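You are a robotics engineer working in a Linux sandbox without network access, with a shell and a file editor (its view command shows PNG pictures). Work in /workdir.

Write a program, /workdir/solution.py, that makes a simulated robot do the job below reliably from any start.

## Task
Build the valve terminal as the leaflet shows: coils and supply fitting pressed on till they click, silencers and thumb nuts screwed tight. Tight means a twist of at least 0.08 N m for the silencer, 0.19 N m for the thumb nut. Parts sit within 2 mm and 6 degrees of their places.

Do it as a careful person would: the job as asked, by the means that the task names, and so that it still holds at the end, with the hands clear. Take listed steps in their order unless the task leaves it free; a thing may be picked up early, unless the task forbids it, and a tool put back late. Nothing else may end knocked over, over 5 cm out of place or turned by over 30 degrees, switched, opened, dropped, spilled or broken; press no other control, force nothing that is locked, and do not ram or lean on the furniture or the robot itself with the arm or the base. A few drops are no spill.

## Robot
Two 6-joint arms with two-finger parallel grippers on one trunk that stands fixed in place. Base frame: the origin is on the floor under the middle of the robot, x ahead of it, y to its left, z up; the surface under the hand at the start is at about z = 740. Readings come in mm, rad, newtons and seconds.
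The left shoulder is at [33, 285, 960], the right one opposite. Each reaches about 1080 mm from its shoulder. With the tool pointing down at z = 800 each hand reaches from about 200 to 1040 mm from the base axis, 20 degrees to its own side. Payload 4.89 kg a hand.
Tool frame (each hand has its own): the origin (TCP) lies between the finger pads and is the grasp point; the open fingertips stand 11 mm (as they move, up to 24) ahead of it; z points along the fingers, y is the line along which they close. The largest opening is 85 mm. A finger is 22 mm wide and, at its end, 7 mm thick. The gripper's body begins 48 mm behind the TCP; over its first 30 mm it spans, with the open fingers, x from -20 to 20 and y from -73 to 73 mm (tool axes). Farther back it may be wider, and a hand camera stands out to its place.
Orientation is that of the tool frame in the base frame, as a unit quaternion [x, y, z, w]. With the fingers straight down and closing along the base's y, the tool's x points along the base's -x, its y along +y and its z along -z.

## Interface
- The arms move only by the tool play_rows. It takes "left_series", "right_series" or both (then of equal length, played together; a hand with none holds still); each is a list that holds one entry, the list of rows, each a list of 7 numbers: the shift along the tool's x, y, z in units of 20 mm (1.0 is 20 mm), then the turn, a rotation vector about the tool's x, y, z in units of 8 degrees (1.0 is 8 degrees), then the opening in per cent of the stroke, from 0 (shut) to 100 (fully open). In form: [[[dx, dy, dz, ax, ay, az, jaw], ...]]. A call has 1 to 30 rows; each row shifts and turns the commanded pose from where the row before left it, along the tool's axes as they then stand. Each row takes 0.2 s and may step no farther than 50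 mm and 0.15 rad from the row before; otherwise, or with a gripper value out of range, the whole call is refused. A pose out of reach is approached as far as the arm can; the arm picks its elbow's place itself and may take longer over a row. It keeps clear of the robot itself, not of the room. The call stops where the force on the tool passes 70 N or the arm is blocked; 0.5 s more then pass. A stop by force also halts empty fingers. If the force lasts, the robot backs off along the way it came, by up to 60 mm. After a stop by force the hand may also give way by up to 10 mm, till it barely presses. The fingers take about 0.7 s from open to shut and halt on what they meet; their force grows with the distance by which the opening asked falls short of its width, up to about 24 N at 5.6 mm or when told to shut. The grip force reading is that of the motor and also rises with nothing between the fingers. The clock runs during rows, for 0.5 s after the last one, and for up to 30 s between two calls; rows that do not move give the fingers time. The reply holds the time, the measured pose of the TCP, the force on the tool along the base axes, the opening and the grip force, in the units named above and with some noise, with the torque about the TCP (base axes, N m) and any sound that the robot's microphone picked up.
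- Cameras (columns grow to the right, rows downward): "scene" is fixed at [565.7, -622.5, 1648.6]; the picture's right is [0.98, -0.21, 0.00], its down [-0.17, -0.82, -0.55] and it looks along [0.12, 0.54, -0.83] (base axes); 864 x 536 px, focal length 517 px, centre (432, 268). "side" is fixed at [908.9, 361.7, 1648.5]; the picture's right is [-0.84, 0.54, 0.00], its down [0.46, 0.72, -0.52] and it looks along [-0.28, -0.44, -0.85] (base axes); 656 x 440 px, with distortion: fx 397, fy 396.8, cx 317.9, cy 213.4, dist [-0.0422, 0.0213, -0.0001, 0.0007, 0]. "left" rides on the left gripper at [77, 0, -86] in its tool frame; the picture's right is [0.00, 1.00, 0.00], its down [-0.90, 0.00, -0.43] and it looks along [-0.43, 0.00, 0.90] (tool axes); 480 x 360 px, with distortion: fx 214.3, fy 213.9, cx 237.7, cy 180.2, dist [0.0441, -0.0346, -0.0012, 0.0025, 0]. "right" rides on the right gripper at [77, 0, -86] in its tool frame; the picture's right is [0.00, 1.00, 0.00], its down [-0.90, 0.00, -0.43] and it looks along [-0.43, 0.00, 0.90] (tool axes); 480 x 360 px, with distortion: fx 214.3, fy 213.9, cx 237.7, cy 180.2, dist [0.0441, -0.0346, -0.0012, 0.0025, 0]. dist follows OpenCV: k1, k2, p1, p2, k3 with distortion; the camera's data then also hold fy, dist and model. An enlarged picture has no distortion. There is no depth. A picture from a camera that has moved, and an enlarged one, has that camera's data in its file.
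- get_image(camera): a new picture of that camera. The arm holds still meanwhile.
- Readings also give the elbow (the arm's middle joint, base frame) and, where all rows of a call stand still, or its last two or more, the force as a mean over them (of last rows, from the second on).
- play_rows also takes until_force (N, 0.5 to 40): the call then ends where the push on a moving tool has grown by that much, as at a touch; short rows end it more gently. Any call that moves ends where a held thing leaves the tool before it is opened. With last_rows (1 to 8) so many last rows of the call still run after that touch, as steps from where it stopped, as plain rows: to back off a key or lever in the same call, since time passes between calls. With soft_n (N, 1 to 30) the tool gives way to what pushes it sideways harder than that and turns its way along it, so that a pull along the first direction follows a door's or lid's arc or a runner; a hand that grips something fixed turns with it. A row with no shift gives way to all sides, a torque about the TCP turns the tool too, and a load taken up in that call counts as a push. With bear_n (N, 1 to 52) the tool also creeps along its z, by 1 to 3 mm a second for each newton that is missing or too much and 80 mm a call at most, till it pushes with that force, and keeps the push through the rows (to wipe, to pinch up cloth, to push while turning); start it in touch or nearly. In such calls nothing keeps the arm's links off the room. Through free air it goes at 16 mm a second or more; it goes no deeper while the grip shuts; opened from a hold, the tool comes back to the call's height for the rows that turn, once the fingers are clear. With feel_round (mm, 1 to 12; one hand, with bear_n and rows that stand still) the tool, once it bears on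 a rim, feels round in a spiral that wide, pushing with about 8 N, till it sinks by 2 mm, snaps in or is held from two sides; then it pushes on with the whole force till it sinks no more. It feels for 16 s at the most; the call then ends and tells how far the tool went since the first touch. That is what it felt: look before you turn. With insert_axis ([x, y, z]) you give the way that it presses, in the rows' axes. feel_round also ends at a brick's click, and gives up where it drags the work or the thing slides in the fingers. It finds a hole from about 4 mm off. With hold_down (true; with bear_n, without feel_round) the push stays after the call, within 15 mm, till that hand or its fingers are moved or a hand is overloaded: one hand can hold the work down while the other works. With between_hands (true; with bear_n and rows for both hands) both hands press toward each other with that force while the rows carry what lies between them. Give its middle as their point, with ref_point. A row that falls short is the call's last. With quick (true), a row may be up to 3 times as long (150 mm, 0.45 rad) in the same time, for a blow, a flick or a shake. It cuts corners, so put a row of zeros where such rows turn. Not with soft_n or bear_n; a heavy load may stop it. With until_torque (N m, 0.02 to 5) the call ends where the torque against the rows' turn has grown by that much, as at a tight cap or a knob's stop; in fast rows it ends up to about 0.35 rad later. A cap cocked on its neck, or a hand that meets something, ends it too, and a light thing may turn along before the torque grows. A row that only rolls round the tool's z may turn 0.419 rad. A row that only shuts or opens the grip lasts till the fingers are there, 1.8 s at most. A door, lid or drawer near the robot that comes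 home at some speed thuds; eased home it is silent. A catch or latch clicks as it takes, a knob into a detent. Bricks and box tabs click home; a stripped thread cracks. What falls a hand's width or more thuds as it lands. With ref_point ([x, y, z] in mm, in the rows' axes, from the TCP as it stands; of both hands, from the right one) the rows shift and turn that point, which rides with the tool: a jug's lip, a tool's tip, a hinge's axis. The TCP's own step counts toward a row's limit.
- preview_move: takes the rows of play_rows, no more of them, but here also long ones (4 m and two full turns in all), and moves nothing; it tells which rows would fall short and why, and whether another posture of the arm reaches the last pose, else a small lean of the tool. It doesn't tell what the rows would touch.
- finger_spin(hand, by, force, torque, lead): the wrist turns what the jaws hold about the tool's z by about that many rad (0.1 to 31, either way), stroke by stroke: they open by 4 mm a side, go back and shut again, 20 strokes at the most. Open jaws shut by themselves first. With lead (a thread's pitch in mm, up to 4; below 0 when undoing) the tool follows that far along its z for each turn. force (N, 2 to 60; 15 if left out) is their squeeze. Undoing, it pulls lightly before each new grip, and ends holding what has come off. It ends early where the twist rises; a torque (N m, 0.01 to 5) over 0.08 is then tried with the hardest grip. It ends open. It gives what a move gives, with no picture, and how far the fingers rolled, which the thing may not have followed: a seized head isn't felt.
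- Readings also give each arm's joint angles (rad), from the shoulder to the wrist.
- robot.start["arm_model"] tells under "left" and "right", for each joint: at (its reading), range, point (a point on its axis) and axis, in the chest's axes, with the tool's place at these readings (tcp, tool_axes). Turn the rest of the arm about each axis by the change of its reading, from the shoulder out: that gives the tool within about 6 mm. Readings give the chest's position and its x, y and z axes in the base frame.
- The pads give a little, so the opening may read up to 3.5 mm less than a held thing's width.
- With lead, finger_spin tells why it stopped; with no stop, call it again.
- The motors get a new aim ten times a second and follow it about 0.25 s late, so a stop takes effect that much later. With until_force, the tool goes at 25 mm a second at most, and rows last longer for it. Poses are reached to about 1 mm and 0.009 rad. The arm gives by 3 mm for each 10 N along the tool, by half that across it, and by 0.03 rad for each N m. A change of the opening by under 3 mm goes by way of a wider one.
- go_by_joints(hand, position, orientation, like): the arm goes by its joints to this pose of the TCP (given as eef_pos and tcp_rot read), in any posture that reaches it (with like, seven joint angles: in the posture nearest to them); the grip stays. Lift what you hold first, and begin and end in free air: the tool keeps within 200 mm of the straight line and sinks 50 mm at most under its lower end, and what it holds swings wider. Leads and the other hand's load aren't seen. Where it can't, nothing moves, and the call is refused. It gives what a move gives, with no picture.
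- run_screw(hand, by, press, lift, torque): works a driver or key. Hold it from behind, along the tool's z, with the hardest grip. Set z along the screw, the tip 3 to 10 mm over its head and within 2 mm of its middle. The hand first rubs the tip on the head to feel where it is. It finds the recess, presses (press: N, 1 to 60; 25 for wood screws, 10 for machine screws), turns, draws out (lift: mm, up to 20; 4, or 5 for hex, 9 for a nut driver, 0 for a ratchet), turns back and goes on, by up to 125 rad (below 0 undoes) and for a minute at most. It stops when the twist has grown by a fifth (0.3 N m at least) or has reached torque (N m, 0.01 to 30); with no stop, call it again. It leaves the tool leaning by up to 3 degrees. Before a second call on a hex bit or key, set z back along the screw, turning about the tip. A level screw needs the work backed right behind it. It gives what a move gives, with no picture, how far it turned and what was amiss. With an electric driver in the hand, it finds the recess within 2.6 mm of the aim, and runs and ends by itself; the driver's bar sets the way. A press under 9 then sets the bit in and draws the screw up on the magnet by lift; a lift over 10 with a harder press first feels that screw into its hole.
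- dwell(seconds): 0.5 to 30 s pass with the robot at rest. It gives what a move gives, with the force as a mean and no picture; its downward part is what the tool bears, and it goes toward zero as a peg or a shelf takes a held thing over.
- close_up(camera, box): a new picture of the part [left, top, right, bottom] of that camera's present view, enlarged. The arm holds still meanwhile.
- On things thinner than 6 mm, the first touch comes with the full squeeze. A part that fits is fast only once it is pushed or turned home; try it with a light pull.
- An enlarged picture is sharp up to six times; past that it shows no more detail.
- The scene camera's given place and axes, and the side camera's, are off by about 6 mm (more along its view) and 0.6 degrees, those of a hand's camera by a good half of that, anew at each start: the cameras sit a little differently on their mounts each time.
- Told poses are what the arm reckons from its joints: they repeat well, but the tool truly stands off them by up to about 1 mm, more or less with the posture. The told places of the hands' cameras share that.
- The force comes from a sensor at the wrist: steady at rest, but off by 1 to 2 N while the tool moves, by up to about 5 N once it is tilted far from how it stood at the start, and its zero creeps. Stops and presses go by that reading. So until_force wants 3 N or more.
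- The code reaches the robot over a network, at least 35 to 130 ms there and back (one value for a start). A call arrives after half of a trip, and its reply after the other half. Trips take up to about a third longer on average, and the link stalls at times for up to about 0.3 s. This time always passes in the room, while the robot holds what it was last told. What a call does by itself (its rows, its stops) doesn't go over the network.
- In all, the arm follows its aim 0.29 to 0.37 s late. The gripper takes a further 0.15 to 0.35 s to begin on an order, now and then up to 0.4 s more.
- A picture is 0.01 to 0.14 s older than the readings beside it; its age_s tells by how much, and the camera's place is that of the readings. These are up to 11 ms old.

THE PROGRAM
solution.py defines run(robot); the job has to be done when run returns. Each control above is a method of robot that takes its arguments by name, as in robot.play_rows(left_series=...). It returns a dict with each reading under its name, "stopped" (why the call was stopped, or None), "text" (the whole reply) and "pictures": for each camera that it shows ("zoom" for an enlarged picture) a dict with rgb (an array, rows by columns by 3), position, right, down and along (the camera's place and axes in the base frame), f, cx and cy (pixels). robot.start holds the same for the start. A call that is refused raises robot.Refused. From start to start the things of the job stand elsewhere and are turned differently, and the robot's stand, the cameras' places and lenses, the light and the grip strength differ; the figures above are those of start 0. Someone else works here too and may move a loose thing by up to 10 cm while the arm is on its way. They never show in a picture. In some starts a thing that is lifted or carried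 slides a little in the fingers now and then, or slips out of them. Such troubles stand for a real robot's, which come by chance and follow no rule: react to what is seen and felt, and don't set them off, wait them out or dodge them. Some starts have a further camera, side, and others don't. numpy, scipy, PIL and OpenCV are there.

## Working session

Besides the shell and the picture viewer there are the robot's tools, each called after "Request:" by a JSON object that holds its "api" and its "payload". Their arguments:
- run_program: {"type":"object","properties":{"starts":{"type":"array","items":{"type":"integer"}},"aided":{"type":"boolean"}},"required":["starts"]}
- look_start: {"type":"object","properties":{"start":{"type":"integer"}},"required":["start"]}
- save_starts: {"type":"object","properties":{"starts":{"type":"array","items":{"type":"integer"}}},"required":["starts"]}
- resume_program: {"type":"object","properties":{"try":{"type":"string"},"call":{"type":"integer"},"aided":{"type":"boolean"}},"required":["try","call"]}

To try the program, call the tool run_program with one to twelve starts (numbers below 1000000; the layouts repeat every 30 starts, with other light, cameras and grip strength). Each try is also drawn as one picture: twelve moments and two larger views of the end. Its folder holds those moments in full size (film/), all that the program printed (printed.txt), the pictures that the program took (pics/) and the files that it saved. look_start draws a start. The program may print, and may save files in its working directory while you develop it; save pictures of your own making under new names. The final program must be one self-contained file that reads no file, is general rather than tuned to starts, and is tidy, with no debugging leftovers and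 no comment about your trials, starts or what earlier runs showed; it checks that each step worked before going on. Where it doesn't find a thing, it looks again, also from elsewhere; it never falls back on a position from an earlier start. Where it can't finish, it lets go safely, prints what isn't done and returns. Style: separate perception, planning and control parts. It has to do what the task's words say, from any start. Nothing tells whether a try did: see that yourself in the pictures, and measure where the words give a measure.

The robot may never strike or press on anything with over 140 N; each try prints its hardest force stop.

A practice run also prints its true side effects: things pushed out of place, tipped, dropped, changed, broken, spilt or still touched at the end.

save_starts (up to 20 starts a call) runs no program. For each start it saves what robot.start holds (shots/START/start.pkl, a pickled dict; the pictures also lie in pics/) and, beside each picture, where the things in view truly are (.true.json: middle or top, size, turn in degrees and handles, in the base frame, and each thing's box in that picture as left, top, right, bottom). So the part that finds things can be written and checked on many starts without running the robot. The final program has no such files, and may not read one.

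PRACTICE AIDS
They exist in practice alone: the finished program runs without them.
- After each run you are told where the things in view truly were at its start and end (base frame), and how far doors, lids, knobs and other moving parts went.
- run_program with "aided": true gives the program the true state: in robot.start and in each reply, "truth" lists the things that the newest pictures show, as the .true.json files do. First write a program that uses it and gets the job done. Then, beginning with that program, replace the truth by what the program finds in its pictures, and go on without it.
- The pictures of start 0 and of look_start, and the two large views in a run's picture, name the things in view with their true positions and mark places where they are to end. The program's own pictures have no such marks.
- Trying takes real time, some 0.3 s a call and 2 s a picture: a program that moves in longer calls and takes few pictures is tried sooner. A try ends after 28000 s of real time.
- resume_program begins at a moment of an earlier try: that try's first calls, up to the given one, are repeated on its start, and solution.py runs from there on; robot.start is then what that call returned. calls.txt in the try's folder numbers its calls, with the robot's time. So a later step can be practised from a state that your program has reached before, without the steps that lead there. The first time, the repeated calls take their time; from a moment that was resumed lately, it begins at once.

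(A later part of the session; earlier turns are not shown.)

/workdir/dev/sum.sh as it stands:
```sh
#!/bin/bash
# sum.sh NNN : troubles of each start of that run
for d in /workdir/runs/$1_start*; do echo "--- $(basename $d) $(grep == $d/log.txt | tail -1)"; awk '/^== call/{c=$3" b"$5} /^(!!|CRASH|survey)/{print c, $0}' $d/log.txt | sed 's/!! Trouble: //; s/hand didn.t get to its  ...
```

Request:
{"api": "run_program", "payload": {"starts": [181,182,183,184,185,186,187,188,189,190,191,192]}}

```text
start 181: the program ran to its end; ended at 1415 s after 475 calls; force stops 0; side effects: none; picture: runs/029_start181/film.png
truly, at the start (base frame, mm): seal plate middle [583.0, 334.0, 742.0], turned -78.0 degrees; blue valve middle [640.0, -67.0, 760.0], turned 157.0 degrees; seal plate middle [596.0, 255.0, 753.0], turned -100.0 degrees; red valve middle [859.0, 272.0, 760.0], turned -114.0 degrees; seal plate middle [715.0, 198.0, 742.0], turned -72.0 degrees; gold valve middle [834.0, 12.0, 760.0], turned -10.0 degrees; seal plate middle [550.0, 143.0, 744.0], turned -91.0 degrees; blue valve middle [865.0, 180.0, 760.0], turned -121.0 degrees; clamp bar middle [560.0, -64.0, 750.0], turned -104.0 degrees; solenoid coil middle [840.0, -285.0, 754.0], turned 17.0 degrees; solenoid coil middle [540.0, -385.0, 754.0], turned 102.0 degrees; solenoid coil middle [656.0, -356.0, 754.0], turned 100.0 degrees; solenoid coil middle [838.0, -354.0, 754.0], turned -122.0 degrees; silencer middle [747.0, -316.0, 761.0], turned 171.0 degrees; thumb nut middle [826.0, -209.0, 747.0], turned 33.0 degrees; silencer middle [708.0, -297.0, 761.0], turned 121.0 degrees
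truly, at the end (base frame, mm): seal plate middle [722.0, 2.0, 766.0], turned -90.0 degrees; blue valve middle [736.0, -112.0, 789.0], turned -90.0 degrees; seal plate middle [722.0, -74.0, 766.0], turned -90.0 degrees; red valve middle [736.0, -36.0, 789.0], turned -90.0 degrees; seal plate middle [722.0, -36.0, 766.0], turned -90.0 degrees; gold valve middle [737.0, -74.0, 789.0], turned -90.0 degrees; seal plate middle [722.0, -112.0, 766.0], turned -89.0 degrees; blue valve middle [736.0, 2.0, 789.0], turned -89.0 degrees; clamp bar middle [719.0, -55.0, 802.0], turned -90.0 degrees; solenoid coil middle [768.0, -36.0, 797.0], turned -90.0 degrees; solenoid coil middle [768.0, -112.0, 797.0], turned -90.0 degrees; solenoid coil middle [769.0, -74.0, 797.0], turned -90.0 degrees; solenoid coil middle [768.0, 3.0, 797.0], turned -89.0 degrees; silencer middle [750.0, -192.0, 785.0], turned 171.0 degrees; thumb nut middle [720.0, 45.0, 812.0], turned -45.0 degrees; silencer middle [750.0, 82.0, 785.0], turned 86.0 degrees

start 182: the program ran to its end; ended at 1506 s after 471 calls; force stops 0; side effects: none; picture: runs/029_start182/film.png
truly, at the start (base frame, mm): seal plate middle [679.0, 427.0, 742.0], turned -55.0 degrees; blue valve middle [664.0, 261.0, 760.0], turned -14.0 degrees; seal plate middle [737.0, 320.0, 742.0], turned -61.0 degrees; red valve middle [563.0, 503.0, 760.0], turned -86.0 degrees; seal plate middle [579.0, 333.0, 753.0], turned -89.0 degrees; gold valve middle [774.0, 385.0, 760.0], turned -104.0 degrees; seal plate middle [559.0, 261.0, 742.0], turned -97.0 degrees; blue valve middle [765.0, 507.0, 760.0], turned -55.0 degrees; clamp bar middle [583.0, 95.0, 754.0], turned -90.0 degrees; solenoid coil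 middle [829.0, 121.0, 754.0], turned 14.0 degrees; solenoid coil middle [881.0, -232.0, 754.0], turned -27.0 degrees; solenoid coil middle [767.0, -160.0, 754.0], turned -15.0 degrees; solenoid coil middle [818.0, -57.0, 754.0], turned -31.0 degrees; silencer middle [649.0, 121.0, 761.0], turned 10.0 degrees; thumb nut middle [675.0, -125.0, 747.0], turned 66.0 degrees; silencer middle [544.0, -3.0, 761.0], turned -119.0 degrees
truly, at the end (base frame, mm): seal plate middle [722.0, 38.0, 766.0], turned -90.0 degrees; blue valve middle [736.0, 37.0, 789.0], turned -90.0 degrees; seal plate middle [722.0, 114.0, 766.0], turned -90.0 degrees; red valve middle [736.0, 114.0, 789.0], turned -90.0 degrees; seal plate middle [722.0, 76.0, 766.0], turned -90.0 degrees; gold valve middle [736.0, 76.0, 789.0], turned -89.0 degrees; seal plate middle [722.0, 152.0, 766.0], turned -90.0 degrees; blue valve middle [736.0, 152.0, 789.0], turned -90.0 degrees; clamp bar middle [720.0, 94.0, 802.0], turned -90.0 degrees; solenoid coil middle [768.0, 152.0, 797.0], turned -90.0 degrees; solenoid coil middle [768.0, 77.0, 797.0], turned -89.0 degrees; solenoid coil middle [768.0, 37.0, 797.0], turned -90.0 degrees; solenoid coil middle [768.0, 114.0, 797.0], turned -90.0 degrees; silencer middle [750.0, 232.0, 785.0], turned 41.0 degrees; thumb nut middle [720.0, 195.0, 812.0], turned 35.0 degrees; silencer middle [750.0, -42.0, 785.0], turned -134.0 degrees

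start 183: the program ran to its end; ended at 1637 s after 567 calls; force stops 0; side effects: none; picture: runs/029_start183/film.png
truly, at the start (base frame, mm): seal plate middle [731.0, 200.0, 742.0], turned -68.0 degrees; blue valve middle [782.0, 106.0, 760.0], turned 89.0 degrees; seal plate middle [598.0, 224.0, 742.0], turned -93.0 degrees; red valve middle [880.0, 301.0, 760.0], turned -124.0 degrees; seal plate middle [601.0, 158.0, 744.0], turned -96.0 degrees; gold valve middle [884.0, -26.0, 760.0], turned -45.0 degrees; seal plate middle [761.0, 148.0, 742.0], turned -89.0 degrees; blue valve middle [875.0, 202.0, 760.0], turned -137.0 degrees; clamp bar middle [636.0, -102.0, 754.0], turned -88.0 degrees; solenoid coil middle [899.0, -266.0, 754.0], turned 8.0 degrees; solenoid coil middle [891.0, -134.0, 754.0], turned -50.0 degrees; solenoid coil middle [844.0, -370.0, 754.0], turned 77.0 degrees; solenoid coil middle [837.0, -425.0, 754.0], turned 99.0 degrees; silencer middle [871.0, -194.0, 761.0], turned -116.0 degrees; thumb nut middle [739.0, -379.0, 747.0], turned 3.0 degrees; silencer middle [850.0, -283.0, 761.0], turned 148.0 degrees
truly, at the end (base frame, mm): seal plate middle [772.0, -48.0, 766.0], turned -90.0 degrees; blue valve middle [787.0, -48.0, 789.0], turned -90.0 degrees; seal plate middle [772.0, -124.0, 766.0], turned -90.0 degrees; red valve middle [787.0, -86.0, 789.0], turned -90.0 degrees; seal plate middle [772.0, -162.0, 766.0], turned -90.0 degrees; gold valve middle [786.0, -124.0, 789.0], turned -90.0 degrees; seal plate middle [772.0, -86.0, 766.0], turned -90.0 degrees; blue valve middle [786.0, -162.0, 789.0], turned -90.0 degrees; clamp bar middle [770.0, -105.0, 802.0], turned -90.0 degrees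; solenoid coil middle [819.0, -48.0, 797.0], turned -90.0 degrees; solenoid coil middle [818.0, -162.0, 797.0], turned -90.0 degrees; solenoid coil middle [819.0, -85.0, 797.0], turned -90.0 degrees; solenoid coil middle [818.0, -124.0, 797.0], turned -90.0 degrees; silencer middle [800.0, 32.0, 785.0], turned -137.0 degrees; thumb nut middle [770.0, -205.0, 812.0], turned -50.0 degrees; silencer middle [800.0, -242.0, 785.0], turned 136.0 degrees

start 184: the program ran to its end; ended at 1465 s after 484 calls; force stops 0; side effects: none; picture: runs/029_start184/film.png
truly, at the start (base frame, mm): seal plate middle [677.0, 357.0, 742.0], turned -113.0 degrees; blue valve middle [706.0, 258.0, 760.0], turned -170.0 degrees; seal plate middle [601.0, 299.0, 753.0], turned -90.0 degrees; red valve middle [811.0, 226.0, 760.0], turned 166.0 degrees; seal plate middle [575.0, 240.0, 752.0], turned -84.0 degrees; gold valve middle [516.0, 325.0, 760.0], turned 171.0 degrees; seal plate middle [643.0, 142.0, 742.0], turned -102.0 degrees; blue valve middle [893.0, 372.0, 760.0], turned 146.0 degrees; clamp bar middle [557.0, 3.0, 743.0], turned -90.0 degrees; solenoid coil middle [691.0, -350.0, 754.0], turned 131.0 degrees; solenoid coil middle [784.0, -238.0, 754.0], turned -53.0 degrees; solenoid coil middle [670.0, -201.0, 754.0], turned -116.0 degrees; solenoid coil middle [865.0, -176.0, 754.0], turned -36.0 degrees; silencer middle [851.0, -294.0, 761.0], turned 73.0 degrees; thumb nut middle [519.0, -148.0, 747.0], turned 29.0 degrees; silencer middle [951.0, -215.0, 761.0], turned -115.0 degrees
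truly, at the end (base frame, mm): seal plate middle [722.0, 52.0, 766.0], turned -90.0 degrees; blue valve middle [737.0, 52.0, 789.0], turned -89.0 degrees; seal plate middle [722.0, 14.0, 766.0], turned -90.0 degrees; red valve middle [736.0, 14.0, 789.0], turned -89.0 degrees; seal plate middle [722.0, -62.0, 766.0], turned -90.0 degrees; gold valve middle [736.0, -24.0, 789.0], turned -89.0 degrees; seal plate middle [722.0, -24.0, 766.0], turned -90.0 degrees; blue valve middle [737.0, -62.0, 789.0], turned -90.0 degrees; clamp bar middle [721.0, -4.0, 802.0], turned -90.0 degrees; solenoid coil middle [769.0, -62.0, 797.0], turned -90.0 degrees; solenoid coil middle [768.0, 15.0, 797.0], turned -89.0 degrees; solenoid coil middle [769.0, 53.0, 797.0], turned -89.0 degrees; solenoid coil middle [768.0, -24.0, 797.0], turned -89.0 degrees; silencer middle [750.0, 132.0, 785.0], turned 48.0 degrees; thumb nut middle [720.0, -105.0, 812.0], turned -8.0 degrees; silencer middle [750.0, -142.0, 785.0], turned -145.0 degrees

start 185: the program ran to its end; ended at 1350 s after 459 calls; force stops 0; side effects: none; picture: runs/029_start185/film.png
truly, at the start (base frame, mm): seal plate middle [729.0, 339.0, 742.0], turned -90.0 degrees; blue valve middle [664.0, 423.0, 760.0], turned 31.0 degrees; seal plate middle [580.0, 330.0, 753.0], turned -89.0 degrees; red valve middle [809.0, 262.0, 760.0], turned 83.0 degrees; seal plate middle [676.0, 222.0, 742.0], turned -68.0 degrees; gold valve middle [816.0, 168.0, 760.0], turned -4.0 degrees; seal plate middle [596.0, 207.0, 753.0], turned -101.0 degrees; blue valve middle [649.0, 117.0, 760.0], turned -28.0 degrees; clamp bar middle [574.0, 11.0, 754.0], turned -90.0 degrees; solenoid coil middle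 [661.0, -262.0, 754.0], turned -109.0 degrees; solenoid coil middle [764.0, -294.0, 754.0], turned -79.0 degrees; solenoid coil middle [845.0, 57.0, 754.0], turned -92.0 degrees; solenoid coil middle [852.0, -132.0, 754.0], turned -24.0 degrees; silencer middle [655.0, -179.0, 761.0], turned 3.0 degrees; thumb nut middle [818.0, -51.0, 747.0], turned -103.0 degrees; silencer middle [860.0, -265.0, 761.0], turned 152.0 degrees
truly, at the end (base frame, mm): seal plate middle [722.0, -24.0, 766.0], turned -90.0 degrees; blue valve middle [736.0, -62.0, 789.0], turned -90.0 degrees; seal plate middle [722.0, -62.0, 766.0], turned -90.0 degrees; red valve middle [736.0, 14.0, 789.0], turned -89.0 degrees; seal plate middle [722.0, 14.0, 766.0], turned -90.0 degrees; gold valve middle [736.0, -24.0, 789.0], turned -89.0 degrees; seal plate middle [722.0, 52.0, 766.0], turned -90.0 degrees; blue valve middle [736.0, 52.0, 789.0], turned -90.0 degrees; clamp bar middle [719.0, -6.0, 802.0], turned -90.0 degrees; solenoid coil middle [768.0, 14.0, 797.0], turned -89.0 degrees; solenoid coil middle [768.0, 52.0, 797.0], turned -90.0 degrees; solenoid coil middle [768.0, -62.0, 797.0], turned -90.0 degrees; solenoid coil middle [768.0, -24.0, 797.0], turned -91.0 degrees; silencer middle [750.0, 132.0, 785.0], turned 15.0 degrees; thumb nut middle [720.0, 95.0, 812.0], turned -101.0 degrees; silencer middle [750.0, -142.0, 785.0], turned 169.0 degrees

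start 186: the program ran to its end; ended at 1403 s after 458 calls; force stops 0; side effects: none; picture: runs/029_start186/film.png
truly, at the start (base frame, mm): seal plate middle [545.0, 297.0, 753.0], turned -89.0 degrees; blue valve middle [487.0, 33.0, 760.0], turned -9.0 degrees; seal plate middle [653.0, 157.0, 742.0], turned -87.0 degrees; red valve middle [573.0, 47.0, 760.0], turned 5.0 degrees; seal plate middle [617.0, 196.0, 742.0], turned -94.0 degrees; gold valve middle [779.0, -122.0, 760.0], turned -25.0 degrees; seal plate middle [556.0, 134.0, 753.0], turned -75.0 degrees; blue valve middle [665.0, 257.0, 760.0], turned 111.0 degrees; clamp bar middle [533.0, -55.0, 754.0], turned -90.0 degrees; solenoid coil middle [716.0, -249.0, 754.0], turned 104.0 degrees; solenoid coil middle [600.0, -198.0, 754.0], turned -170.0 degrees; solenoid coil middle [773.0, -18.0, 754.0], turned 25.0 degrees; solenoid coil middle [615.0, -404.0, 754.0], turned -63.0 degrees; silencer middle [508.0, -354.0, 761.0], turned -29.0 degrees; thumb nut middle [480.0, -133.0, 747.0], turned 2.0 degrees; silencer middle [693.0, -376.0, 761.0], turned -88.0 degrees
truly, at the end (base frame, mm): seal plate middle [672.0, 2.0, 766.0], turned -90.0 degrees; blue valve middle [686.0, 2.0, 789.0], turned -90.0 degrees; seal plate middle [672.0, -36.0, 766.0], turned -90.0 degrees; red valve middle [686.0, -36.0, 789.0], turned -89.0 degrees; seal plate middle [672.0, -112.0, 766.0], turned -90.0 degrees; gold valve middle [686.0, -74.0, 789.0], turned -90.0 degrees; seal plate middle [672.0, -74.0, 766.0], turned -90.0 degrees; blue valve middle [687.0, -112.0, 789.0], turned -90.0 degrees; clamp bar middle [670.0, -54.0, 802.0], turned -90.0 degrees; solenoid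 coil middle [719.0, -112.0, 797.0], turned -90.0 degrees; solenoid coil middle [718.0, -74.0, 797.0], turned -90.0 degrees; solenoid coil middle [718.0, -36.0, 797.0], turned -89.0 degrees; solenoid coil middle [718.0, 2.0, 797.0], turned -90.0 degrees; silencer middle [700.0, 82.0, 785.0], turned 1.0 degrees; thumb nut middle [670.0, 45.0, 812.0], turned -27.0 degrees; silencer middle [700.0, -192.0, 785.0], turned -93.0 degrees

start 187: the program ran to its end; ended at 1691 s after 593 calls; force stops 0; side effects: none; picture: runs/029_start187/film.png
truly, at the start (base frame, mm): seal plate middle [476.0, 258.0, 752.0], turned -84.0 degrees; blue valve middle [747.0, 192.0, 760.0], turned 78.0 degrees; seal plate middle [616.0, 100.0, 742.0], turned -95.0 degrees; red valve middle [604.0, 211.0, 760.0], turned -125.0 degrees; seal plate middle [489.0, 52.0, 742.0], turned -92.0 degrees; gold valve middle [419.0, -83.0, 760.0], turned 169.0 degrees; seal plate middle [521.0, 98.0, 752.0], turned -88.0 degrees; blue valve middle [660.0, 306.0, 760.0], turned 67.0 degrees; clamp bar middle [542.0, -135.0, 743.0], turned -86.0 degrees; solenoid coil middle [760.0, -409.0, 754.0], turned 95.0 degrees; solenoid coil middle [608.0, -416.0, 754.0], turned 64.0 degrees; solenoid coil middle [661.0, -408.0, 754.0], turned 20.0 degrees; solenoid coil middle [636.0, -480.0, 754.0], turned -100.0 degrees; silencer middle [516.0, -272.0, 761.0], turned 180.0 degrees; thumb nut middle [691.0, -148.0, 747.0], turned -118.0 degrees; silencer middle [426.0, -295.0, 761.0], turned 86.0 degrees
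truly, at the end (base frame, mm): seal plate middle [622.0, -124.0, 766.0], turned -90.0 degrees; blue valve middle [636.0, -48.0, 789.0], turned -90.0 degrees; seal plate middle [622.0, -86.0, 766.0], turned -90.0 degrees; red valve middle [637.0, -86.0, 789.0], turned -90.0 degrees; seal plate middle [622.0, -48.0, 766.0], turned -90.0 degrees; gold valve middle [636.0, -124.0, 789.0], turned -90.0 degrees; seal plate middle [622.0, -162.0, 766.0], turned -90.0 degrees; blue valve middle [636.0, -162.0, 789.0], turned -90.0 degrees; clamp bar middle [620.0, -105.0, 802.0], turned -90.0 degrees; solenoid coil middle [669.0, -86.0, 797.0], turned -89.0 degrees; solenoid coil middle [668.0, -162.0, 797.0], turned -90.0 degrees; solenoid coil middle [668.0, -48.0, 797.0], turned -90.0 degrees; solenoid coil middle [668.0, -125.0, 797.0], turned -90.0 degrees; silencer middle [650.0, 32.0, 785.0], turned 125.0 degrees; thumb nut middle [620.0, -205.0, 812.0], turned -176.0 degrees; silencer middle [650.0, -242.0, 785.0], turned 72.0 degrees

start 188: the program ran to its end; ended at 1745 s after 600 calls; force stops 0; side effects: none; picture: runs/029_start188/film.png
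truly, at the start (base frame, mm): seal plate middle [607.0, 477.0, 742.0], turned -75.0 degrees; blue valve middle [718.0, 308.0, 760.0], turned 117.0 degrees; seal plate middle [601.0, 387.0, 742.0], turned -92.0 degrees; red valve middle [489.0, 513.0, 760.0], turned -41.0 degrees; seal plate middle [544.0, 350.0, 753.0], turned -93.0 degrees; gold valve middle [717.0, 445.0, 760.0], turned 19.0 degrees; seal plate middle [558.0, 231.0, 742.0], turned -121.0 degrees; blue valve middle [790.0, 424.0, 760.0], turned 17.0 degrees; clamp bar middle [562.0, 76.0, 751.0], turned -97.0 degrees; solenoid coil middle [801.0, 106.0, 754.0], turned 159.0 degrees; solenoid coil middle [769.0, 25.0, 754.0], turned -177.0 degrees; solenoid coil middle [778.0, -30.0, 754.0], turned 136.0 degrees; solenoid coil middle [596.0, -168.0, 754.0], turned 16.0 degrees; silencer middle [884.0, -132.0, 761.0], turned 146.0 degrees; thumb nut middle [471.0, -92.0, 747.0], turned 35.0 degrees; silencer middle [756.0, -101.0, 761.0], turned -9.0 degrees
truly, at the end (base frame, mm): seal plate middle [672.0, 38.0, 766.0], turned -90.0 degrees; blue valve middle [687.0, 38.0, 789.0], turned -91.0 degrees; seal plate middle [672.0, 76.0, 766.0], turned -90.0 degrees; red valve middle [686.0, 114.0, 789.0], turned -90.0 degrees; seal plate middle [672.0, 114.0, 766.0], turned -90.0 degrees; gold valve middle [687.0, 76.0, 789.0], turned -90.0 degrees; seal plate middle [672.0, 152.0, 766.0], turned -90.0 degrees; blue valve middle [687.0, 152.0, 789.0], turned -90.0 degrees; clamp bar middle [670.0, 95.0, 802.0], turned -90.0 degrees; solenoid coil middle [719.0, 152.0, 797.0], turned -90.0 degrees; solenoid coil middle [719.0, 37.0, 797.0], turned -90.0 degrees; solenoid coil middle [719.0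, 76.0, 797.0], turned -90.0 degrees; solenoid coil middle [718.0, 114.0, 797.0], turned -90.0 degrees; silencer middle [700.0, -42.0, 785.0], turned -67.0 degrees; thumb nut middle [670.0, 195.0, 812.0], turned 82.0 degrees; silencer middle [700.0, 232.0, 785.0], turned 4.0 degrees

start 189: the program ran to its end; ended at 2341 s after 1221 calls; force stops 0; side effects: none; picture: runs/029_start189/film.png
truly, at the start (base frame, mm): seal plate middle [719.0, 330.0, 742.0], turned -107.0 degrees; blue valve middle [534.0, 48.0, 760.0], turned 166.0 degrees; seal plate middle [577.0, 289.0, 752.0], turned -90.0 degrees; red valve middle [809.0, 124.0, 760.0], turned 18.0 degrees; seal plate middle [593.0, 244.0, 753.0], turned -91.0 degrees; gold valve middle [727.0, 235.0, 760.0], turned 151.0 degrees; seal plate middle [577.0, 183.0, 752.0], turned -85.0 degrees; blue valve middle [797.0, 274.0, 760.0], turned 4.0 degrees; clamp bar middle [588.0, 11.0, 754.0], turned -90.0 degrees; solenoid coil middle [799.0, -214.0, 754.0], turned 177.0 degrees; solenoid coil middle [739.0, -242.0, 754.0], turned -175.0 degrees; solenoid coil middle [533.0, -251.0, 754.0], turned -156.0 degrees; solenoid coil middle [811.0, -299.0, 754.0], turned -79.0 degrees; silencer middle [687.0, -204.0, 761.0], turned 23.0 degrees; thumb nut middle [632.0, -8.0, 747.0], turned 165.0 degrees; silencer middle [825.0, -122.0, 761.0], turned -66.0 degrees
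truly, at the end (base frame, mm): seal plate middle [722.0, 14.0, 766.0], turned -90.0 degrees; blue valve middle [737.0, 52.0, 789.0], turned -90.0 degrees; seal plate middle [722.0, -62.0, 766.0], turned -90.0 degrees; red valve middle [736.0, 14.0, 789.0], turned -89.0 degrees; seal plate middle [722.0, 52.0, 766.0], turned -90.0 degrees; gold valve middle [736.0, -24.0, 789.0], turned -90.0 degrees; seal plate middle [722.0, -24.0, 766.0], turned -90.0 degrees; blue valve middle [736.0, -62.0, 789.0], turned -90.0 degrees; clamp bar middle [709.0, -19.0, 811.0], turned -80.0 degrees; solenoid coil middle [768.0, -62.0, 797.0], turned -90.0 degrees; solenoid coil middle [768.0, -24.0, 797.0], turned -90.0 degrees; solenoid coil middle [768.0, 15.0, 797.0], turned -89.0 degrees; solenoid coil middle [769.0, 52.0, 797.0], turned -90.0 degrees; silencer middle [750.0, 132.0, 785.0], turned 47.0 degrees; thumb nut middle [720.0, 95.0, 812.0], turned 113.0 degrees; silencer middle [750.0, -142.0, 785.0], turned -67.0 degrees

start 190: the program ran to its end; ended at 1483 s after 502 calls; force stops 0; side effects: none; picture: runs/029_start190/film.png
truly, at the start (base frame, mm): seal plate middle [548.0, 320.0, 749.0], turned -90.0 degrees; blue valve middle [760.0, 17.0, 760.0], turned -12.0 degrees; seal plate middle [556.0, 248.0, 753.0], turned -88.0 degrees; red valve middle [661.0, 264.0, 760.0], turned -142.0 degrees; seal plate middle [529.0, 181.0, 753.0], turned -90.0 degrees; gold valve middle [625.0, 143.0, 760.0], turned 173.0 degrees; seal plate middle [511.0, 116.0, 742.0], turned -99.0 degrees; blue valve middle [477.0, 305.0, 760.0], turned 177.0 degrees; clamp bar middle [505.0, -64.0, 750.0], turned -99.0 degrees; solenoid coil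 middle [563.0, -148.0, 754.0], turned 96.0 degrees; solenoid coil middle [829.0, -432.0, 754.0], turned -131.0 degrees; solenoid coil middle [727.0, -229.0, 754.0], turned 34.0 degrees; solenoid coil middle [790.0, -312.0, 754.0], turned 24.0 degrees; silencer middle [727.0, -362.0, 761.0], turned 89.0 degrees; thumb nut middle [638.0, -260.0, 747.0], turned 8.0 degrees; silencer middle [691.0, -334.0, 761.0], turned 82.0 degrees
truly, at the end (base frame, mm): seal plate middle [672.0, -113.0, 766.0], turned -90.0 degrees; blue valve middle [686.0, 2.0, 789.0], turned -90.0 degrees; seal plate middle [672.0, 2.0, 766.0], turned -90.0 degrees; red valve middle [686.0, -37.0, 789.0], turned -90.0 degrees; seal plate middle [672.0, -74.0, 766.0], turned -90.0 degrees; gold valve middle [687.0, -74.0, 789.0], turned -89.0 degrees; seal plate middle [672.0, -36.0, 766.0], turned -90.0 degrees; blue valve middle [686.0, -112.0, 789.0], turned -90.0 degrees; clamp bar middle [670.0, -55.0, 802.0], turned -90.0 degrees; solenoid coil middle [719.0, -73.0, 797.0], turned -89.0 degrees; solenoid coil middle [718.0, 2.0, 797.0], turned -91.0 degrees; solenoid coil middle [718.0, -113.0, 797.0], turned -90.0 degrees; solenoid coil middle [718.0, -37.0, 797.0], turned -90.0 degrees; silencer middle [700.0, -192.0, 785.0], turned 94.0 degrees; thumb nut middle [670.0, -155.0, 812.0], turned 28.0 degrees; silencer middle [700.0, 82.0, 785.0], turned 44.0 degrees

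start 191: the program ran to its end; ended at 1468 s after 478 calls; force stops 0; side effects: none; picture: runs/029_start191/film.png
truly, at the start (base frame, mm): seal plate middle [637.0, 384.0, 742.0], turned -71.0 degrees; blue valve middle [792.0, 334.0, 760.0], turned -177.0 degrees; seal plate middle [526.0, 423.0, 752.0], turned -89.0 degrees; red valve middle [692.0, 491.0, 760.0], turned 156.0 degrees; seal plate middle [579.0, 247.0, 742.0], turned -62.0 degrees; gold valve middle [582.0, 140.0, 760.0], turned 166.0 degrees; seal plate middle [527.0, 303.0, 752.0], turned -88.0 degrees; blue valve middle [871.0, 409.0, 760.0], turned -8.0 degrees; clamp bar middle [533.0, 95.0, 754.0], turned -90.0 degrees; solenoid coil middle [588.0, 4.0, 754.0], turned 177.0 degrees; solenoid coil middle [676.0, -237.0, 754.0], turned -109.0 degrees; solenoid coil middle [657.0, -130.0, 754.0], turned -124.0 degrees; solenoid coil middle [781.0, -32.0, 754.0], turned -138.0 degrees; silencer middle [588.0, -107.0, 761.0], turned -170.0 degrees; thumb nut middle [578.0, 56.0, 747.0], turned -165.0 degrees; silencer middle [567.0, -267.0, 761.0], turned 17.0 degrees
truly, at the end (base frame, mm): seal plate middle [672.0, 114.0, 766.0], turned -90.0 degrees; blue valve middle [687.0, 38.0, 789.0], turned -90.0 degrees; seal plate middle [672.0, 76.0, 766.0], turned -90.0 degrees; red valve middle [687.0, 114.0, 789.0], turned -89.0 degrees; seal plate middle [672.0, 152.0, 766.0], turned -90.0 degrees; gold valve middle [686.0, 76.0, 789.0], turned -90.0 degrees; seal plate middle [672.0, 38.0, 766.0], turned -90.0 degrees; blue valve middle [686.0, 152.0, 789.0], turned -89.0 degrees; clamp bar middle [670.0, 95.0, 802.0], turned -90.0 degrees; solenoid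 coil middle [719.0, 38.0, 797.0], turned -90.0 degrees; solenoid coil middle [718.0, 75.0, 797.0], turned -90.0 degrees; solenoid coil middle [718.0, 152.0, 797.0], turned -90.0 degrees; solenoid coil middle [719.0, 115.0, 797.0], turned -89.0 degrees; silencer middle [700.0, 232.0, 785.0], turned -170.0 degrees; thumb nut middle [670.0, -5.0, 812.0], turned 168.0 degrees; silencer middle [700.0, -42.0, 785.0], turned 27.0 degrees

start 192: the program ran to its end; ended at 1498 s after 515 calls; force stops 0; side effects: none; picture: runs/029_start192/film.png
truly, at the start (base frame, mm): seal plate middle [796.0, 351.0, 742.0], turned -109.0 degrees; blue valve middle [917.0, 95.0, 760.0], turned 174.0 degrees; seal plate middle [703.0, 394.0, 753.0], turned -106.0 degrees; red valve middle [855.0, 416.0, 760.0], turned -71.0 degrees; seal plate middle [805.0, 297.0, 742.0], turned -91.0 degrees; gold valve middle [768.0, 201.0, 760.0], turned -7.0 degrees; seal plate middle [682.0, 211.0, 744.0], turned -71.0 degrees; blue valve middle [971.0, 378.0, 760.0], turned -82.0 degrees; clamp bar middle [661.0, 34.0, 750.0], turned -101.0 degrees; solenoid coil middle [862.0, -204.0, 754.0], turned 177.0 degrees; solenoid coil middle [688.0, -108.0, 754.0], turned -78.0 degrees; solenoid coil middle [936.0, -69.0, 754.0], turned -73.0 degrees; solenoid coil middle [741.0, -36.0, 754.0], turned 29.0 degrees; silencer middle [631.0, -180.0, 761.0], turned 86.0 degrees; thumb nut middle [736.0, -255.0, 747.0], turned -58.0 degrees; silencer middle [745.0, -144.0, 761.0], turned 127.0 degrees
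truly, at the end (base frame, mm): seal plate middle [822.0, 26.0, 766.0], turned -90.0 degrees; blue valve middle [836.0, -12.0, 789.0], turned -90.0 degrees; seal plate middle [822.0, 102.0, 766.0], turned -90.0 degrees; red valve middle [837.0, 64.0, 789.0], turned -90.0 degrees; seal plate middle [822.0, 64.0, 766.0], turned -90.0 degrees; gold valve middle [836.0, 26.0, 789.0], turned -89.0 degrees; seal plate middle [822.0, -12.0, 766.0], turned -90.0 degrees; blue valve middle [836.0, 102.0, 789.0], turned -91.0 degrees; clamp bar middle [820.0, 45.0, 802.0], turned -90.0 degrees; solenoid coil middle [868.0, -13.0, 797.0], turned -90.0 degrees; solenoid coil middle [868.0, 101.0, 797.0], turned -91.0 degrees; solenoid coil middle [868.0, 27.0, 797.0], turned -89.0 degrees; solenoid coil middle [869.0, 64.0, 797.0], turned -90.0 degrees; silencer middle [850.0, 182.0, 785.0], turned 99.0 degrees; thumb nut middle [820.0, -55.0, 812.0], turned -55.0 degrees; silencer middle [850.0, -92.0, 785.0], turned 140.0 degrees
```

```bash
cd /workdir; cat dev/lg.sh; grep -n "built 15" runs/029_start189/log.txt | head -3; awk '/built 15/{f=1} f' runs/029_start189/log.txt | grep -v "^ *[0-9]* *play\|^ *[0-9]* *close" | cut -c1-200 | head -70
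```

```text
#!/bin/bash
# lg.sh run call lines [all] : log from that attempt on
awk "/== call $2 /,0" /workdir/runs/$1/log.txt | { [ -n "$4" ] && cat || grep -E -v '^   #[0-9]+ [0-9]+s [lr] [0-9]+ '; } | sed "s/{'by'.*'torque'://; s/stopped: //; s/{'until_force': /{/; s/stopped in row/row/; s/ \+/ /g; s/hand didn.t get to its place//" | cut -c1-${W:-150} | head -$3; echo
384:== call 366 built 15 sim 841s real 909s cpu 60s
== call 366 built 15 sim 841s real 909s cpu 60s
   #367 846s r 16  [589.9  21.7 818.1] F [0.2 0.2 0.1] Tz -0.01 w 45.1 
look d77 clamp bar[587.  28. 741.]t0s0.88 moved [-2.7  6.3  0.   0.  -0.  -0.3] True
pick clamp bar right final w 16 30.0 lean 0 cost 2 
   #369 848s r 4  [587.2  27.6 812.5] F [-0.4  0.   0.4] Tz 0.0 w 30.4 
   #370 850s r 8 {'until_force': 8} [586.8  28.2 787.5] F [-0.4  0.2  0.1] Tz 0.01 w 30.4 
   #371 851s r 2  [587.4  27.4 788.7] F [-0.4  0.2  0.4] Tz 0.0 w 30.4 
   #372 854s r 11 {'until_force': 5} [587.4  27.5 763.4] F [-0.3  0.2  0.5] Tz 0.01 w 30.4 
   #373 856s r 1  [587.2  27.5 763.9] F [-0.5  0.7  1.4] Tz 0.0 w 16.1 
   #374 858s r 4 {'until_force': 25} [587.6  27.7 793.8] F [-0.1  0.5 -0.5] Tz -0.02 w 16.1 
   #375 860s r 9  [719.1  -5.3 853.3] F [-0.5  0.3 -0.7] Tz -0.01 w 15.6 
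   #376 862s r 2 {'until_force': 8} [719.4  -5.2 852. ] F [-0.3  0.  -0.5] Tz 0.0 w 15.6 
hold d78 [ 0.   0.4 -0.   0.  -0.  -1. ] True 0.35
base d79 [-0.6  0.4 -0.   0.  -0.   0.2] 0.65
   #379 864s r 3  [719.2  -4.  845.1] F [-0.2  0.3 -0.3] Tz 0.0 w 15.6 
   #380 865s r 2  [719.4  -4.1 844.9] F [-0.1  0.  -0.2] Tz 0.0 w 15.6 
   #381 866s r 2  [719.5  -5.1 844.9] F [-0.2  0.1 -0.5] Tz 0.0 w 15.6 
   #382 867s r 2  [719.   -4.4 844.3] F [ 0.3  0.2 -0.2] Tz 0.0 w 15.6 
   #383 871s r 18 {'until_force': 4} [719.5  -4.6 824.8] F [ 0.   0.2 -0.8] Tz -0.01 w 15.6 stopped in row 17: FORCE
in clamp bar True [ 0.2 -0.1  1.1] calls 5
   #384 873s r 1  [719.5  -4.4 825.8] F [-0.1  0.4  0.3] Tz -0.01 w 19.6 
   #385 874s r 5  [719.2  -4.6 876.1] F [-0.3  0.3 -0.1] Tz -0.02 w 19.6 
base d80 [-0.7  0.4  0.2 -0.  -0.  -0. ] 0.66
confirm d81 clamp bar [ 0.8  0.4  0.   0.   0.  -0.3] 0.49
== call 387 built 16 sim 874s real 948s cpu 64s
   #388 880s r 10  [631.2  -8.1 824. ] F [-0.2  0.1  0.1] Tz 0.0 w 45.6 
look d82 thumb nut[631.  -8. 747.]t0s0.85 moved [  0.4   0.2   0.    0.   -0.  -16.1] True
pick thumb nut right final w 24.5 38.5 lean 0 cost 0 
   #390 883s r 4  [631.2  -8.  817.8] F [-0.4  0.1  0.1] Tz 0.0 w 38.4 
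   #391 885s r 7 {'until_force': 8} [632.   -7.6 795.1] F [-0.5  0.1  0.2] Tz 0.0 w 38.4 
   #392 886s r 2  [630.6  -7.6 794.2] F [-0.3  0.2  0.1] Tz 0.0 w 38.4 
   #393 887s r 2  [631.7  -7.5 794.2] F [-0.3 -0.2  0. ] Tz -0.02 w 38.4 
   #394 890s r 10 {'until_force': 5} [632.   -7.2 769.2] F [-0.3  0.1  0.5] Tz 0.0 w 38.4 
   #395 891s r 1  [631.6  -7.3 769. ] F [-0.4  0.1  0.2] Tz 0.0 w 24.4 
   #396 893s r 4 {'until_force': 25} [631.7  -7.4 799.3] F [-0.4 -0.2 -0.4] Tz -0.02 w 24.4 
   #397 896s r 9  [718.7  96.4 859.1] F [-0.3 -0.4 -0.2] Tz -0.01 w 24.4 
   #398 897s r 2 {'until_force': 8} [721.1  95.3 855.4] F [-0.8  0.3  0.1] Tz 0.0 w 24.4 
hold d83 [-0.2  0.  -0.  -0.1  1.5  0. ] True 0.86
base d84 [ 0.1  0.3  0.1 -0.1 -0.1  0. ] 0.73
   #401 899s r 3  [718.9  96.2 849.2] F [-0.6  0.1  0.3] Tz 0.0 w 24.4 
   #402 900s r 2  [719.2  95.3 847.9] F [-0.1  0.3  0.1] Tz -0.01 w 24.4 
   #403 901s r 2  [719.5  96.7 849.1] F [-0.5  0.1 -0.4] Tz -0.03 w 24.4 
   #404 902s r 2  [718.9  95.9 848.7] F [-0.4  0.3 -0.3] Tz -0.01 w 24.4 
   #405 905s r 14 {'until_force': 4} [719.   95.4 840.4] F [0.5 0.6 0.9] Tz 0.02 w 24.4 stopped in row 8: FORCE
in thumb nut True [-0.2 -0.4  7. ] calls 5
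   #406 909s r 19 {'bear_n': 6} [719.6  95.8 839.9] F [-3.8 -3.2  4.8] Tz 0.01 w 24.4 
   #407 911s r 1  [719.5  95.8 839.9] F [-0.4 -0.2  0.1] Tz 0.0 w 32.4 
   #408 912s r 2  [719.6  96.8 834. ] F [-0.5  0.   0. ] Tz 0.0 w 32.4 
   #409 913s r 2  [719.7  95.6 836.6] F [-0.2 -0.2 -0.1] Tz -0.01 w 32.4 
   #410 977s r finger_spin {'by': 31, 'force': 20, 'torque': 0.245, 'lead': 1.0} [719.3  95.6 834. ] F [-0.5 -0.2  0.2] Tz -0.01 w 37.6 fingers rolled: 16.057 / strokes: 6
   #411 978s r 1  [719.3  95.6 834. ] F [-0.6 -0.1  0.1] Tz -0.01 w 32.4 
   #412 979s r 2  [719.3  95.5 835.1] F [-0.3 -0.3  0.2] Tz -0.02 w 32.4 
   #413 1044s r finger_spin {'by': 31, 'force': 20, 'torque': 0.245, 'lead': 1.0} [719.6  95.4 834. ] F [-0.6  0.5  0.1] Tz -0.02 w 37.6 fingers rolled: 15.708 / strokes: 6
   #414 1046s r 1  [719.6  95.4 834. ] F [-0.7  0.4  0.3] Tz -0.02 w 32.4 
   #415 1047s r 2  [719.2  95.7 834. ] F [-0.2  0.3  0.1] Tz -0.01 w 32.4 
   #416 1083s r finger_spin {'by': 31, 'force': 20, 'torque': 0.245, 'lead': 1.0} [719.8  96.  833.3] F [-0.7  0.3  0.6] Tz -0.01 w 36.8 fingers rolled: 4.433 / strokes: 4 / stopped: the twist at the 
   #417 1084s r 1  [719.8  96.  833.3] F [-0.4  0.5  0.5] Tz -0.01 w 32.9 
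   #418 1086s r 2  [720.   95.7 834.3] F [-0.4  0.3  0.1] Tz -0.01 w 32.9 
   #419 1086s r 2  [718.5  95.9 834.6] F [-0.8  0.4  0.2] Tz -0.02 w 32.9 
   #420 1088s r 2  [719.6  95.9 834.5] F [-0.4  0.2  0.1] Tz -0.02 w 32.9 
   #421 1100s r finger_spin {'by': 31, 'force': 20, 'torque': 0.22, 'lead': 1.0} [719.6  95.6 834.6] F [-0.2  0.5  0.3] Tz -0.01 w 37.6 fingers rolled: 0.0 / strokes: 2 / stopped: the twist at the wri
   #422 1102s r 1  [719.6  95.6 834.6] F [-0.1  0.4  0.1] Tz -0.01 w 40.8 
   #423 1103s r 5  [719.4  95.4 884.3] F [-0.2  0.6 -0.4] Tz -0.02 w 40.8 
base d85 [-0.1  0.2 -0.  -0.1 -0.1 -0. ] 0.74
confirm d86 thumb nut [ 0.3 -0.2 -0.   0.  -0.  30.5] 0.67
== call 425 built 17 sim 1103s real 1188s cpu 67s
   #426 1107s r 6  [808.1  38.5 849. ] F [-0.4  0.3  0.1] Tz -0.01 w 44.9 
   #427 1109s r 8 {'until_force': 8} [808.7  39.  824.2] F [-0.1  0.3 -0.5] Tz 0.0 w 44.9 
look d87 thumb nut[808.  39. 747.]t0s0.81 moved [ -0.    0.3  -0.    0.    0.  -50.3] True
pick thumb nut right final w 24.5 34.5 lean 0 cost 4 
```

```bash
cd /workdir; dev/sum.sh 029 8 | cut -c1-170
```

```text
--- 029_start181 == call 474 built 18 sim 1410s real 1539s cpu 76s
373 b15 the right : the held thing left the tool)
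474 b18 !! The valve terminal is built.
--- 029_start182 == call 470 built 18 sim 1500s real 1597s cpu 82s
131 b3 the fingers missed the seal plate
199 b6 no hand can get at the seal plate
470 b18 !! The valve terminal is built.
--- 029_start183 == call 566 built 18 sim 1632s real 1733s cpu 131s
218 b7 the left : the held thing left the tool)
291 b10 the right : the held thing left the tool)
303 b10 the fingers met something beside the blue valve
566 b18 !! The valve terminal is built.
--- 029_start184 == call 483 built 18 sim 1460s real 1577s cpu 93s
483 b18 !! The valve terminal is built.
--- 029_start185 == call 458 built 18 sim 1345s real 1421s cpu 76s
458 b18 !! The valve terminal is built.
--- 029_start186 == call 457 built 18 sim 1399s real 1514s cpu 94s
380 b16 the fingers missed the thumb nut
457 b18 !! The valve terminal is built.
--- 029_start187 == call 592 built 18 sim 1687s real 1712s cpu 112s
261 b7 the blue valve slipped out
261 b7 the left : the held thing left the tool)
452 b16 the thumb nut slipped out
452 b16 the right : the held thing left the tool)
546 b17 the right : the held thing left the tool)
592 b18 !! The valve terminal is built.
--- 029_start188 == call 599 built 18 sim 1740s real 1748s cpu 120s
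107 b2 the right : the held thing left the tool)
270 b8 the left : the held thing left the tool)
401 b14 the right : the held thing left the tool)
599 b18 !! The valve terminal is built.
--- 029_start189 == call 1220 built 17 sim 2336s real 2551s cpu 137s
425 b17 the thumb nut didn't go onto its seat
521 b17 the right : the held thing left the tool)
535 b17 the right : the held thing left the tool)
583 b17 the thumb nut has slid too far in the fingers
627 b17 the thumb nut has slid too far in the fingers
673 b17 the thumb nut didn't go onto its seat
784 b17 the thumb nut has slid too far in the fingers
838 b17 the thumb nut has slid too far in the fingers
--- 029_start190 == call 501 built 18 sim 1478s real 1611s cpu 95s
57 b0 the fingers missed the supply fitting
501 b18 !! The valve terminal is built.
--- 029_start191 == call 477 built 18 sim 1463s real 1636s cpu 88s
153 b4 the left : the held thing left the tool)
336 b13 the coil isn't where it was
361 b14 the right : the held thing left the tool)
477 b18 !! The valve terminal is built.
--- 029_start192 == call 514 built 18 sim 1493s real 1656s cpu 84s
232 b8 the left : the held thing left the tool)
261 b9 the left : the held thing left the tool)
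364 b14 the right : the held thing left the tool)
514 b18 !! The valve terminal is built.
```

```bash
cd /workdir; cat dev/sv.py; cat dev/log.py; ls runs/029_start189 | grep -E "07[7-9]|08[0-9]|090"; grep -n "survey" runs/029_start189/log.txt
```

```text
from data import *
# sv.py run/dNNN[:x,y[,r]] ... : crops of review views
ims=[]
for a in sys.argv[1:]:
    f,_,q=a.partition(':'); raw,_,st=pickle.load(open(f'/workdir/runs/{f}_views.pkl','rb')); q=[float(x) for x in q.split(',')] if q else None
    for v in mkviews(raw):
        im=np.ascontiguousarray(v.rgb[:,:,::-1])
        if q:
            p=np.array([*q[:2],750]); c=v.project(p)
            if not v.shows(p[None])[0]: continue
            z=200/((q+[50])[2]*v.f/norm(p-v.eye)); ims.append(cv2.warpAffine(im,np.c_[z*np.eye(2),(200,150)-z*c],(400,300),flags=cv2.INTER_CUBIC))
        else: ims.append(cv2.resize(im,(400,300)))
sheet(ims[:9],3)

# ---- dev logging ----
import pickle, time as _time, traceback
np.set_printoptions(precision=2, suppress=True, linewidth=200)
_LOG = open('log.txt', 'w', buffering=1)
def log(*a): print(*[round(float(x), 2) if isinstance(x, (float, np.floating)) else x for x in a], file=_LOG)
def sb(a, b): return step_between(a, b) * [1, 1, 1, 57.3, 57.3, 57.3]
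class Spy:
    def __init__(s, r): s.r, s.start, s.Refused, s.n, s.t0 = r, r.start, r.Refused, 0, _time.time()
    def __getattr__(s, name):
        def call(**k):
            try: rep = getattr(s.r, name)(**k)
            except Exception as e: log('REFUSED', name, e); raise
            s.n += 1; s.last = {**s.last, **rep}
            h = k.get('hand') or k.get('camera') or ('left' if 'left_series' in k else 'right')
            if name not in ('close_up', 'get_image'):
                opts = {a: b for a, b in k.items() if 'series' not in a and a != 'hand'}
                extra = [l for l in rep['text'].split('\n') if l.strip() and not l.startswith(('left_', 'right_', 'time', 'chest', 'left joints', 'right joints'))]
                extra = [l.replace('the force on the tool changed by as much as was asked', 'FORCE').replace("; the commanded pose now lies on the row's line, as far along as the tool got", '').replace(' (left hand)', '').replace(' (right hand)', '') for l in extra]
                rows = k.get(h + '_series', [[]])[0]
                log(f"   #{s.n} {rep['time']:.0f}s {h[0]} {name if name != 'play_rows' else len(rows)}", opts or '', np.array(rep[h + '_eef_pos']), 'F', np.array(rep[h + '_wrist_force']), 'Tz', rep[h + '_torque'][2], 'w', rep[h + '_gripper_width'], ' / '.join(extra)[:260])
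            return rep
        return call
_N = [0]
def snap(tag, v, things, others=()):
    im = cv2.resize(np.ascontiguousarray(v.rgb[:, :, ::-1]), None, fx=1.5, fy=1.5, interpolation=cv2.INTER_CUBIC)
    for body, pose in things:
        o = visible_outline(v, body, pose, [t for t in others if t.body is not body or not np.allclose(t.pose, pose, atol=5)])
        if len(o.points) > 2:
            m = match_edges(v, o, pose, .8); h = m.strength * ramp(np.abs(misfit(v, m, pose)) / (0.8 + 0.25 * m.scale), 2, 1)
            for q, k in zip((v.project(apply(pose, o.points)) + .5) * 1.5 - .5, h): cv2.circle(im, tuple(np.int32(q * 16)), 18, (255 * (1 - k), 255 * k, 255 * (1 - k)), -1, cv2.LINE_AA, 4)
    _N[0] += 1; cv2.imwrite(f'd{_N[0]:03d}_{tag}.jpg', im)
d077_look.jpg
d077_look.pkl
d078_hold.jpg
d078_hold.pkl
d079_base.jpg
d080_base.jpg
d081_done.jpg
d081_done.pkl
d082_look.jpg
d082_look.pkl
d083_hold.jpg
d083_hold.pkl
d084_base.jpg
d085_base.jpg
d086_done.jpg
d086_done.pkl
d087_look.jpg
d087_look.pkl
d088_hold.jpg
d088_hold.pkl
d089_base.jpg
d090_hold.jpg
d090_hold.pkl
29:survey 18
```

```bash
cd /workdir/runs/029_start189; python - <<'E'
import cv2, numpy as np
ims=[cv2.resize(cv2.imread(f),(720,540)) for f in ('d077_look.jpg','d078_hold.jpg','d081_done.jpg','d089_base.jpg')]
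cv2.imwrite('/workdir/v/a.png',np.vstack([np.hstack(ims[:2]),np.hstack(ims[2:])]))
E
```

```text
(no output)
```

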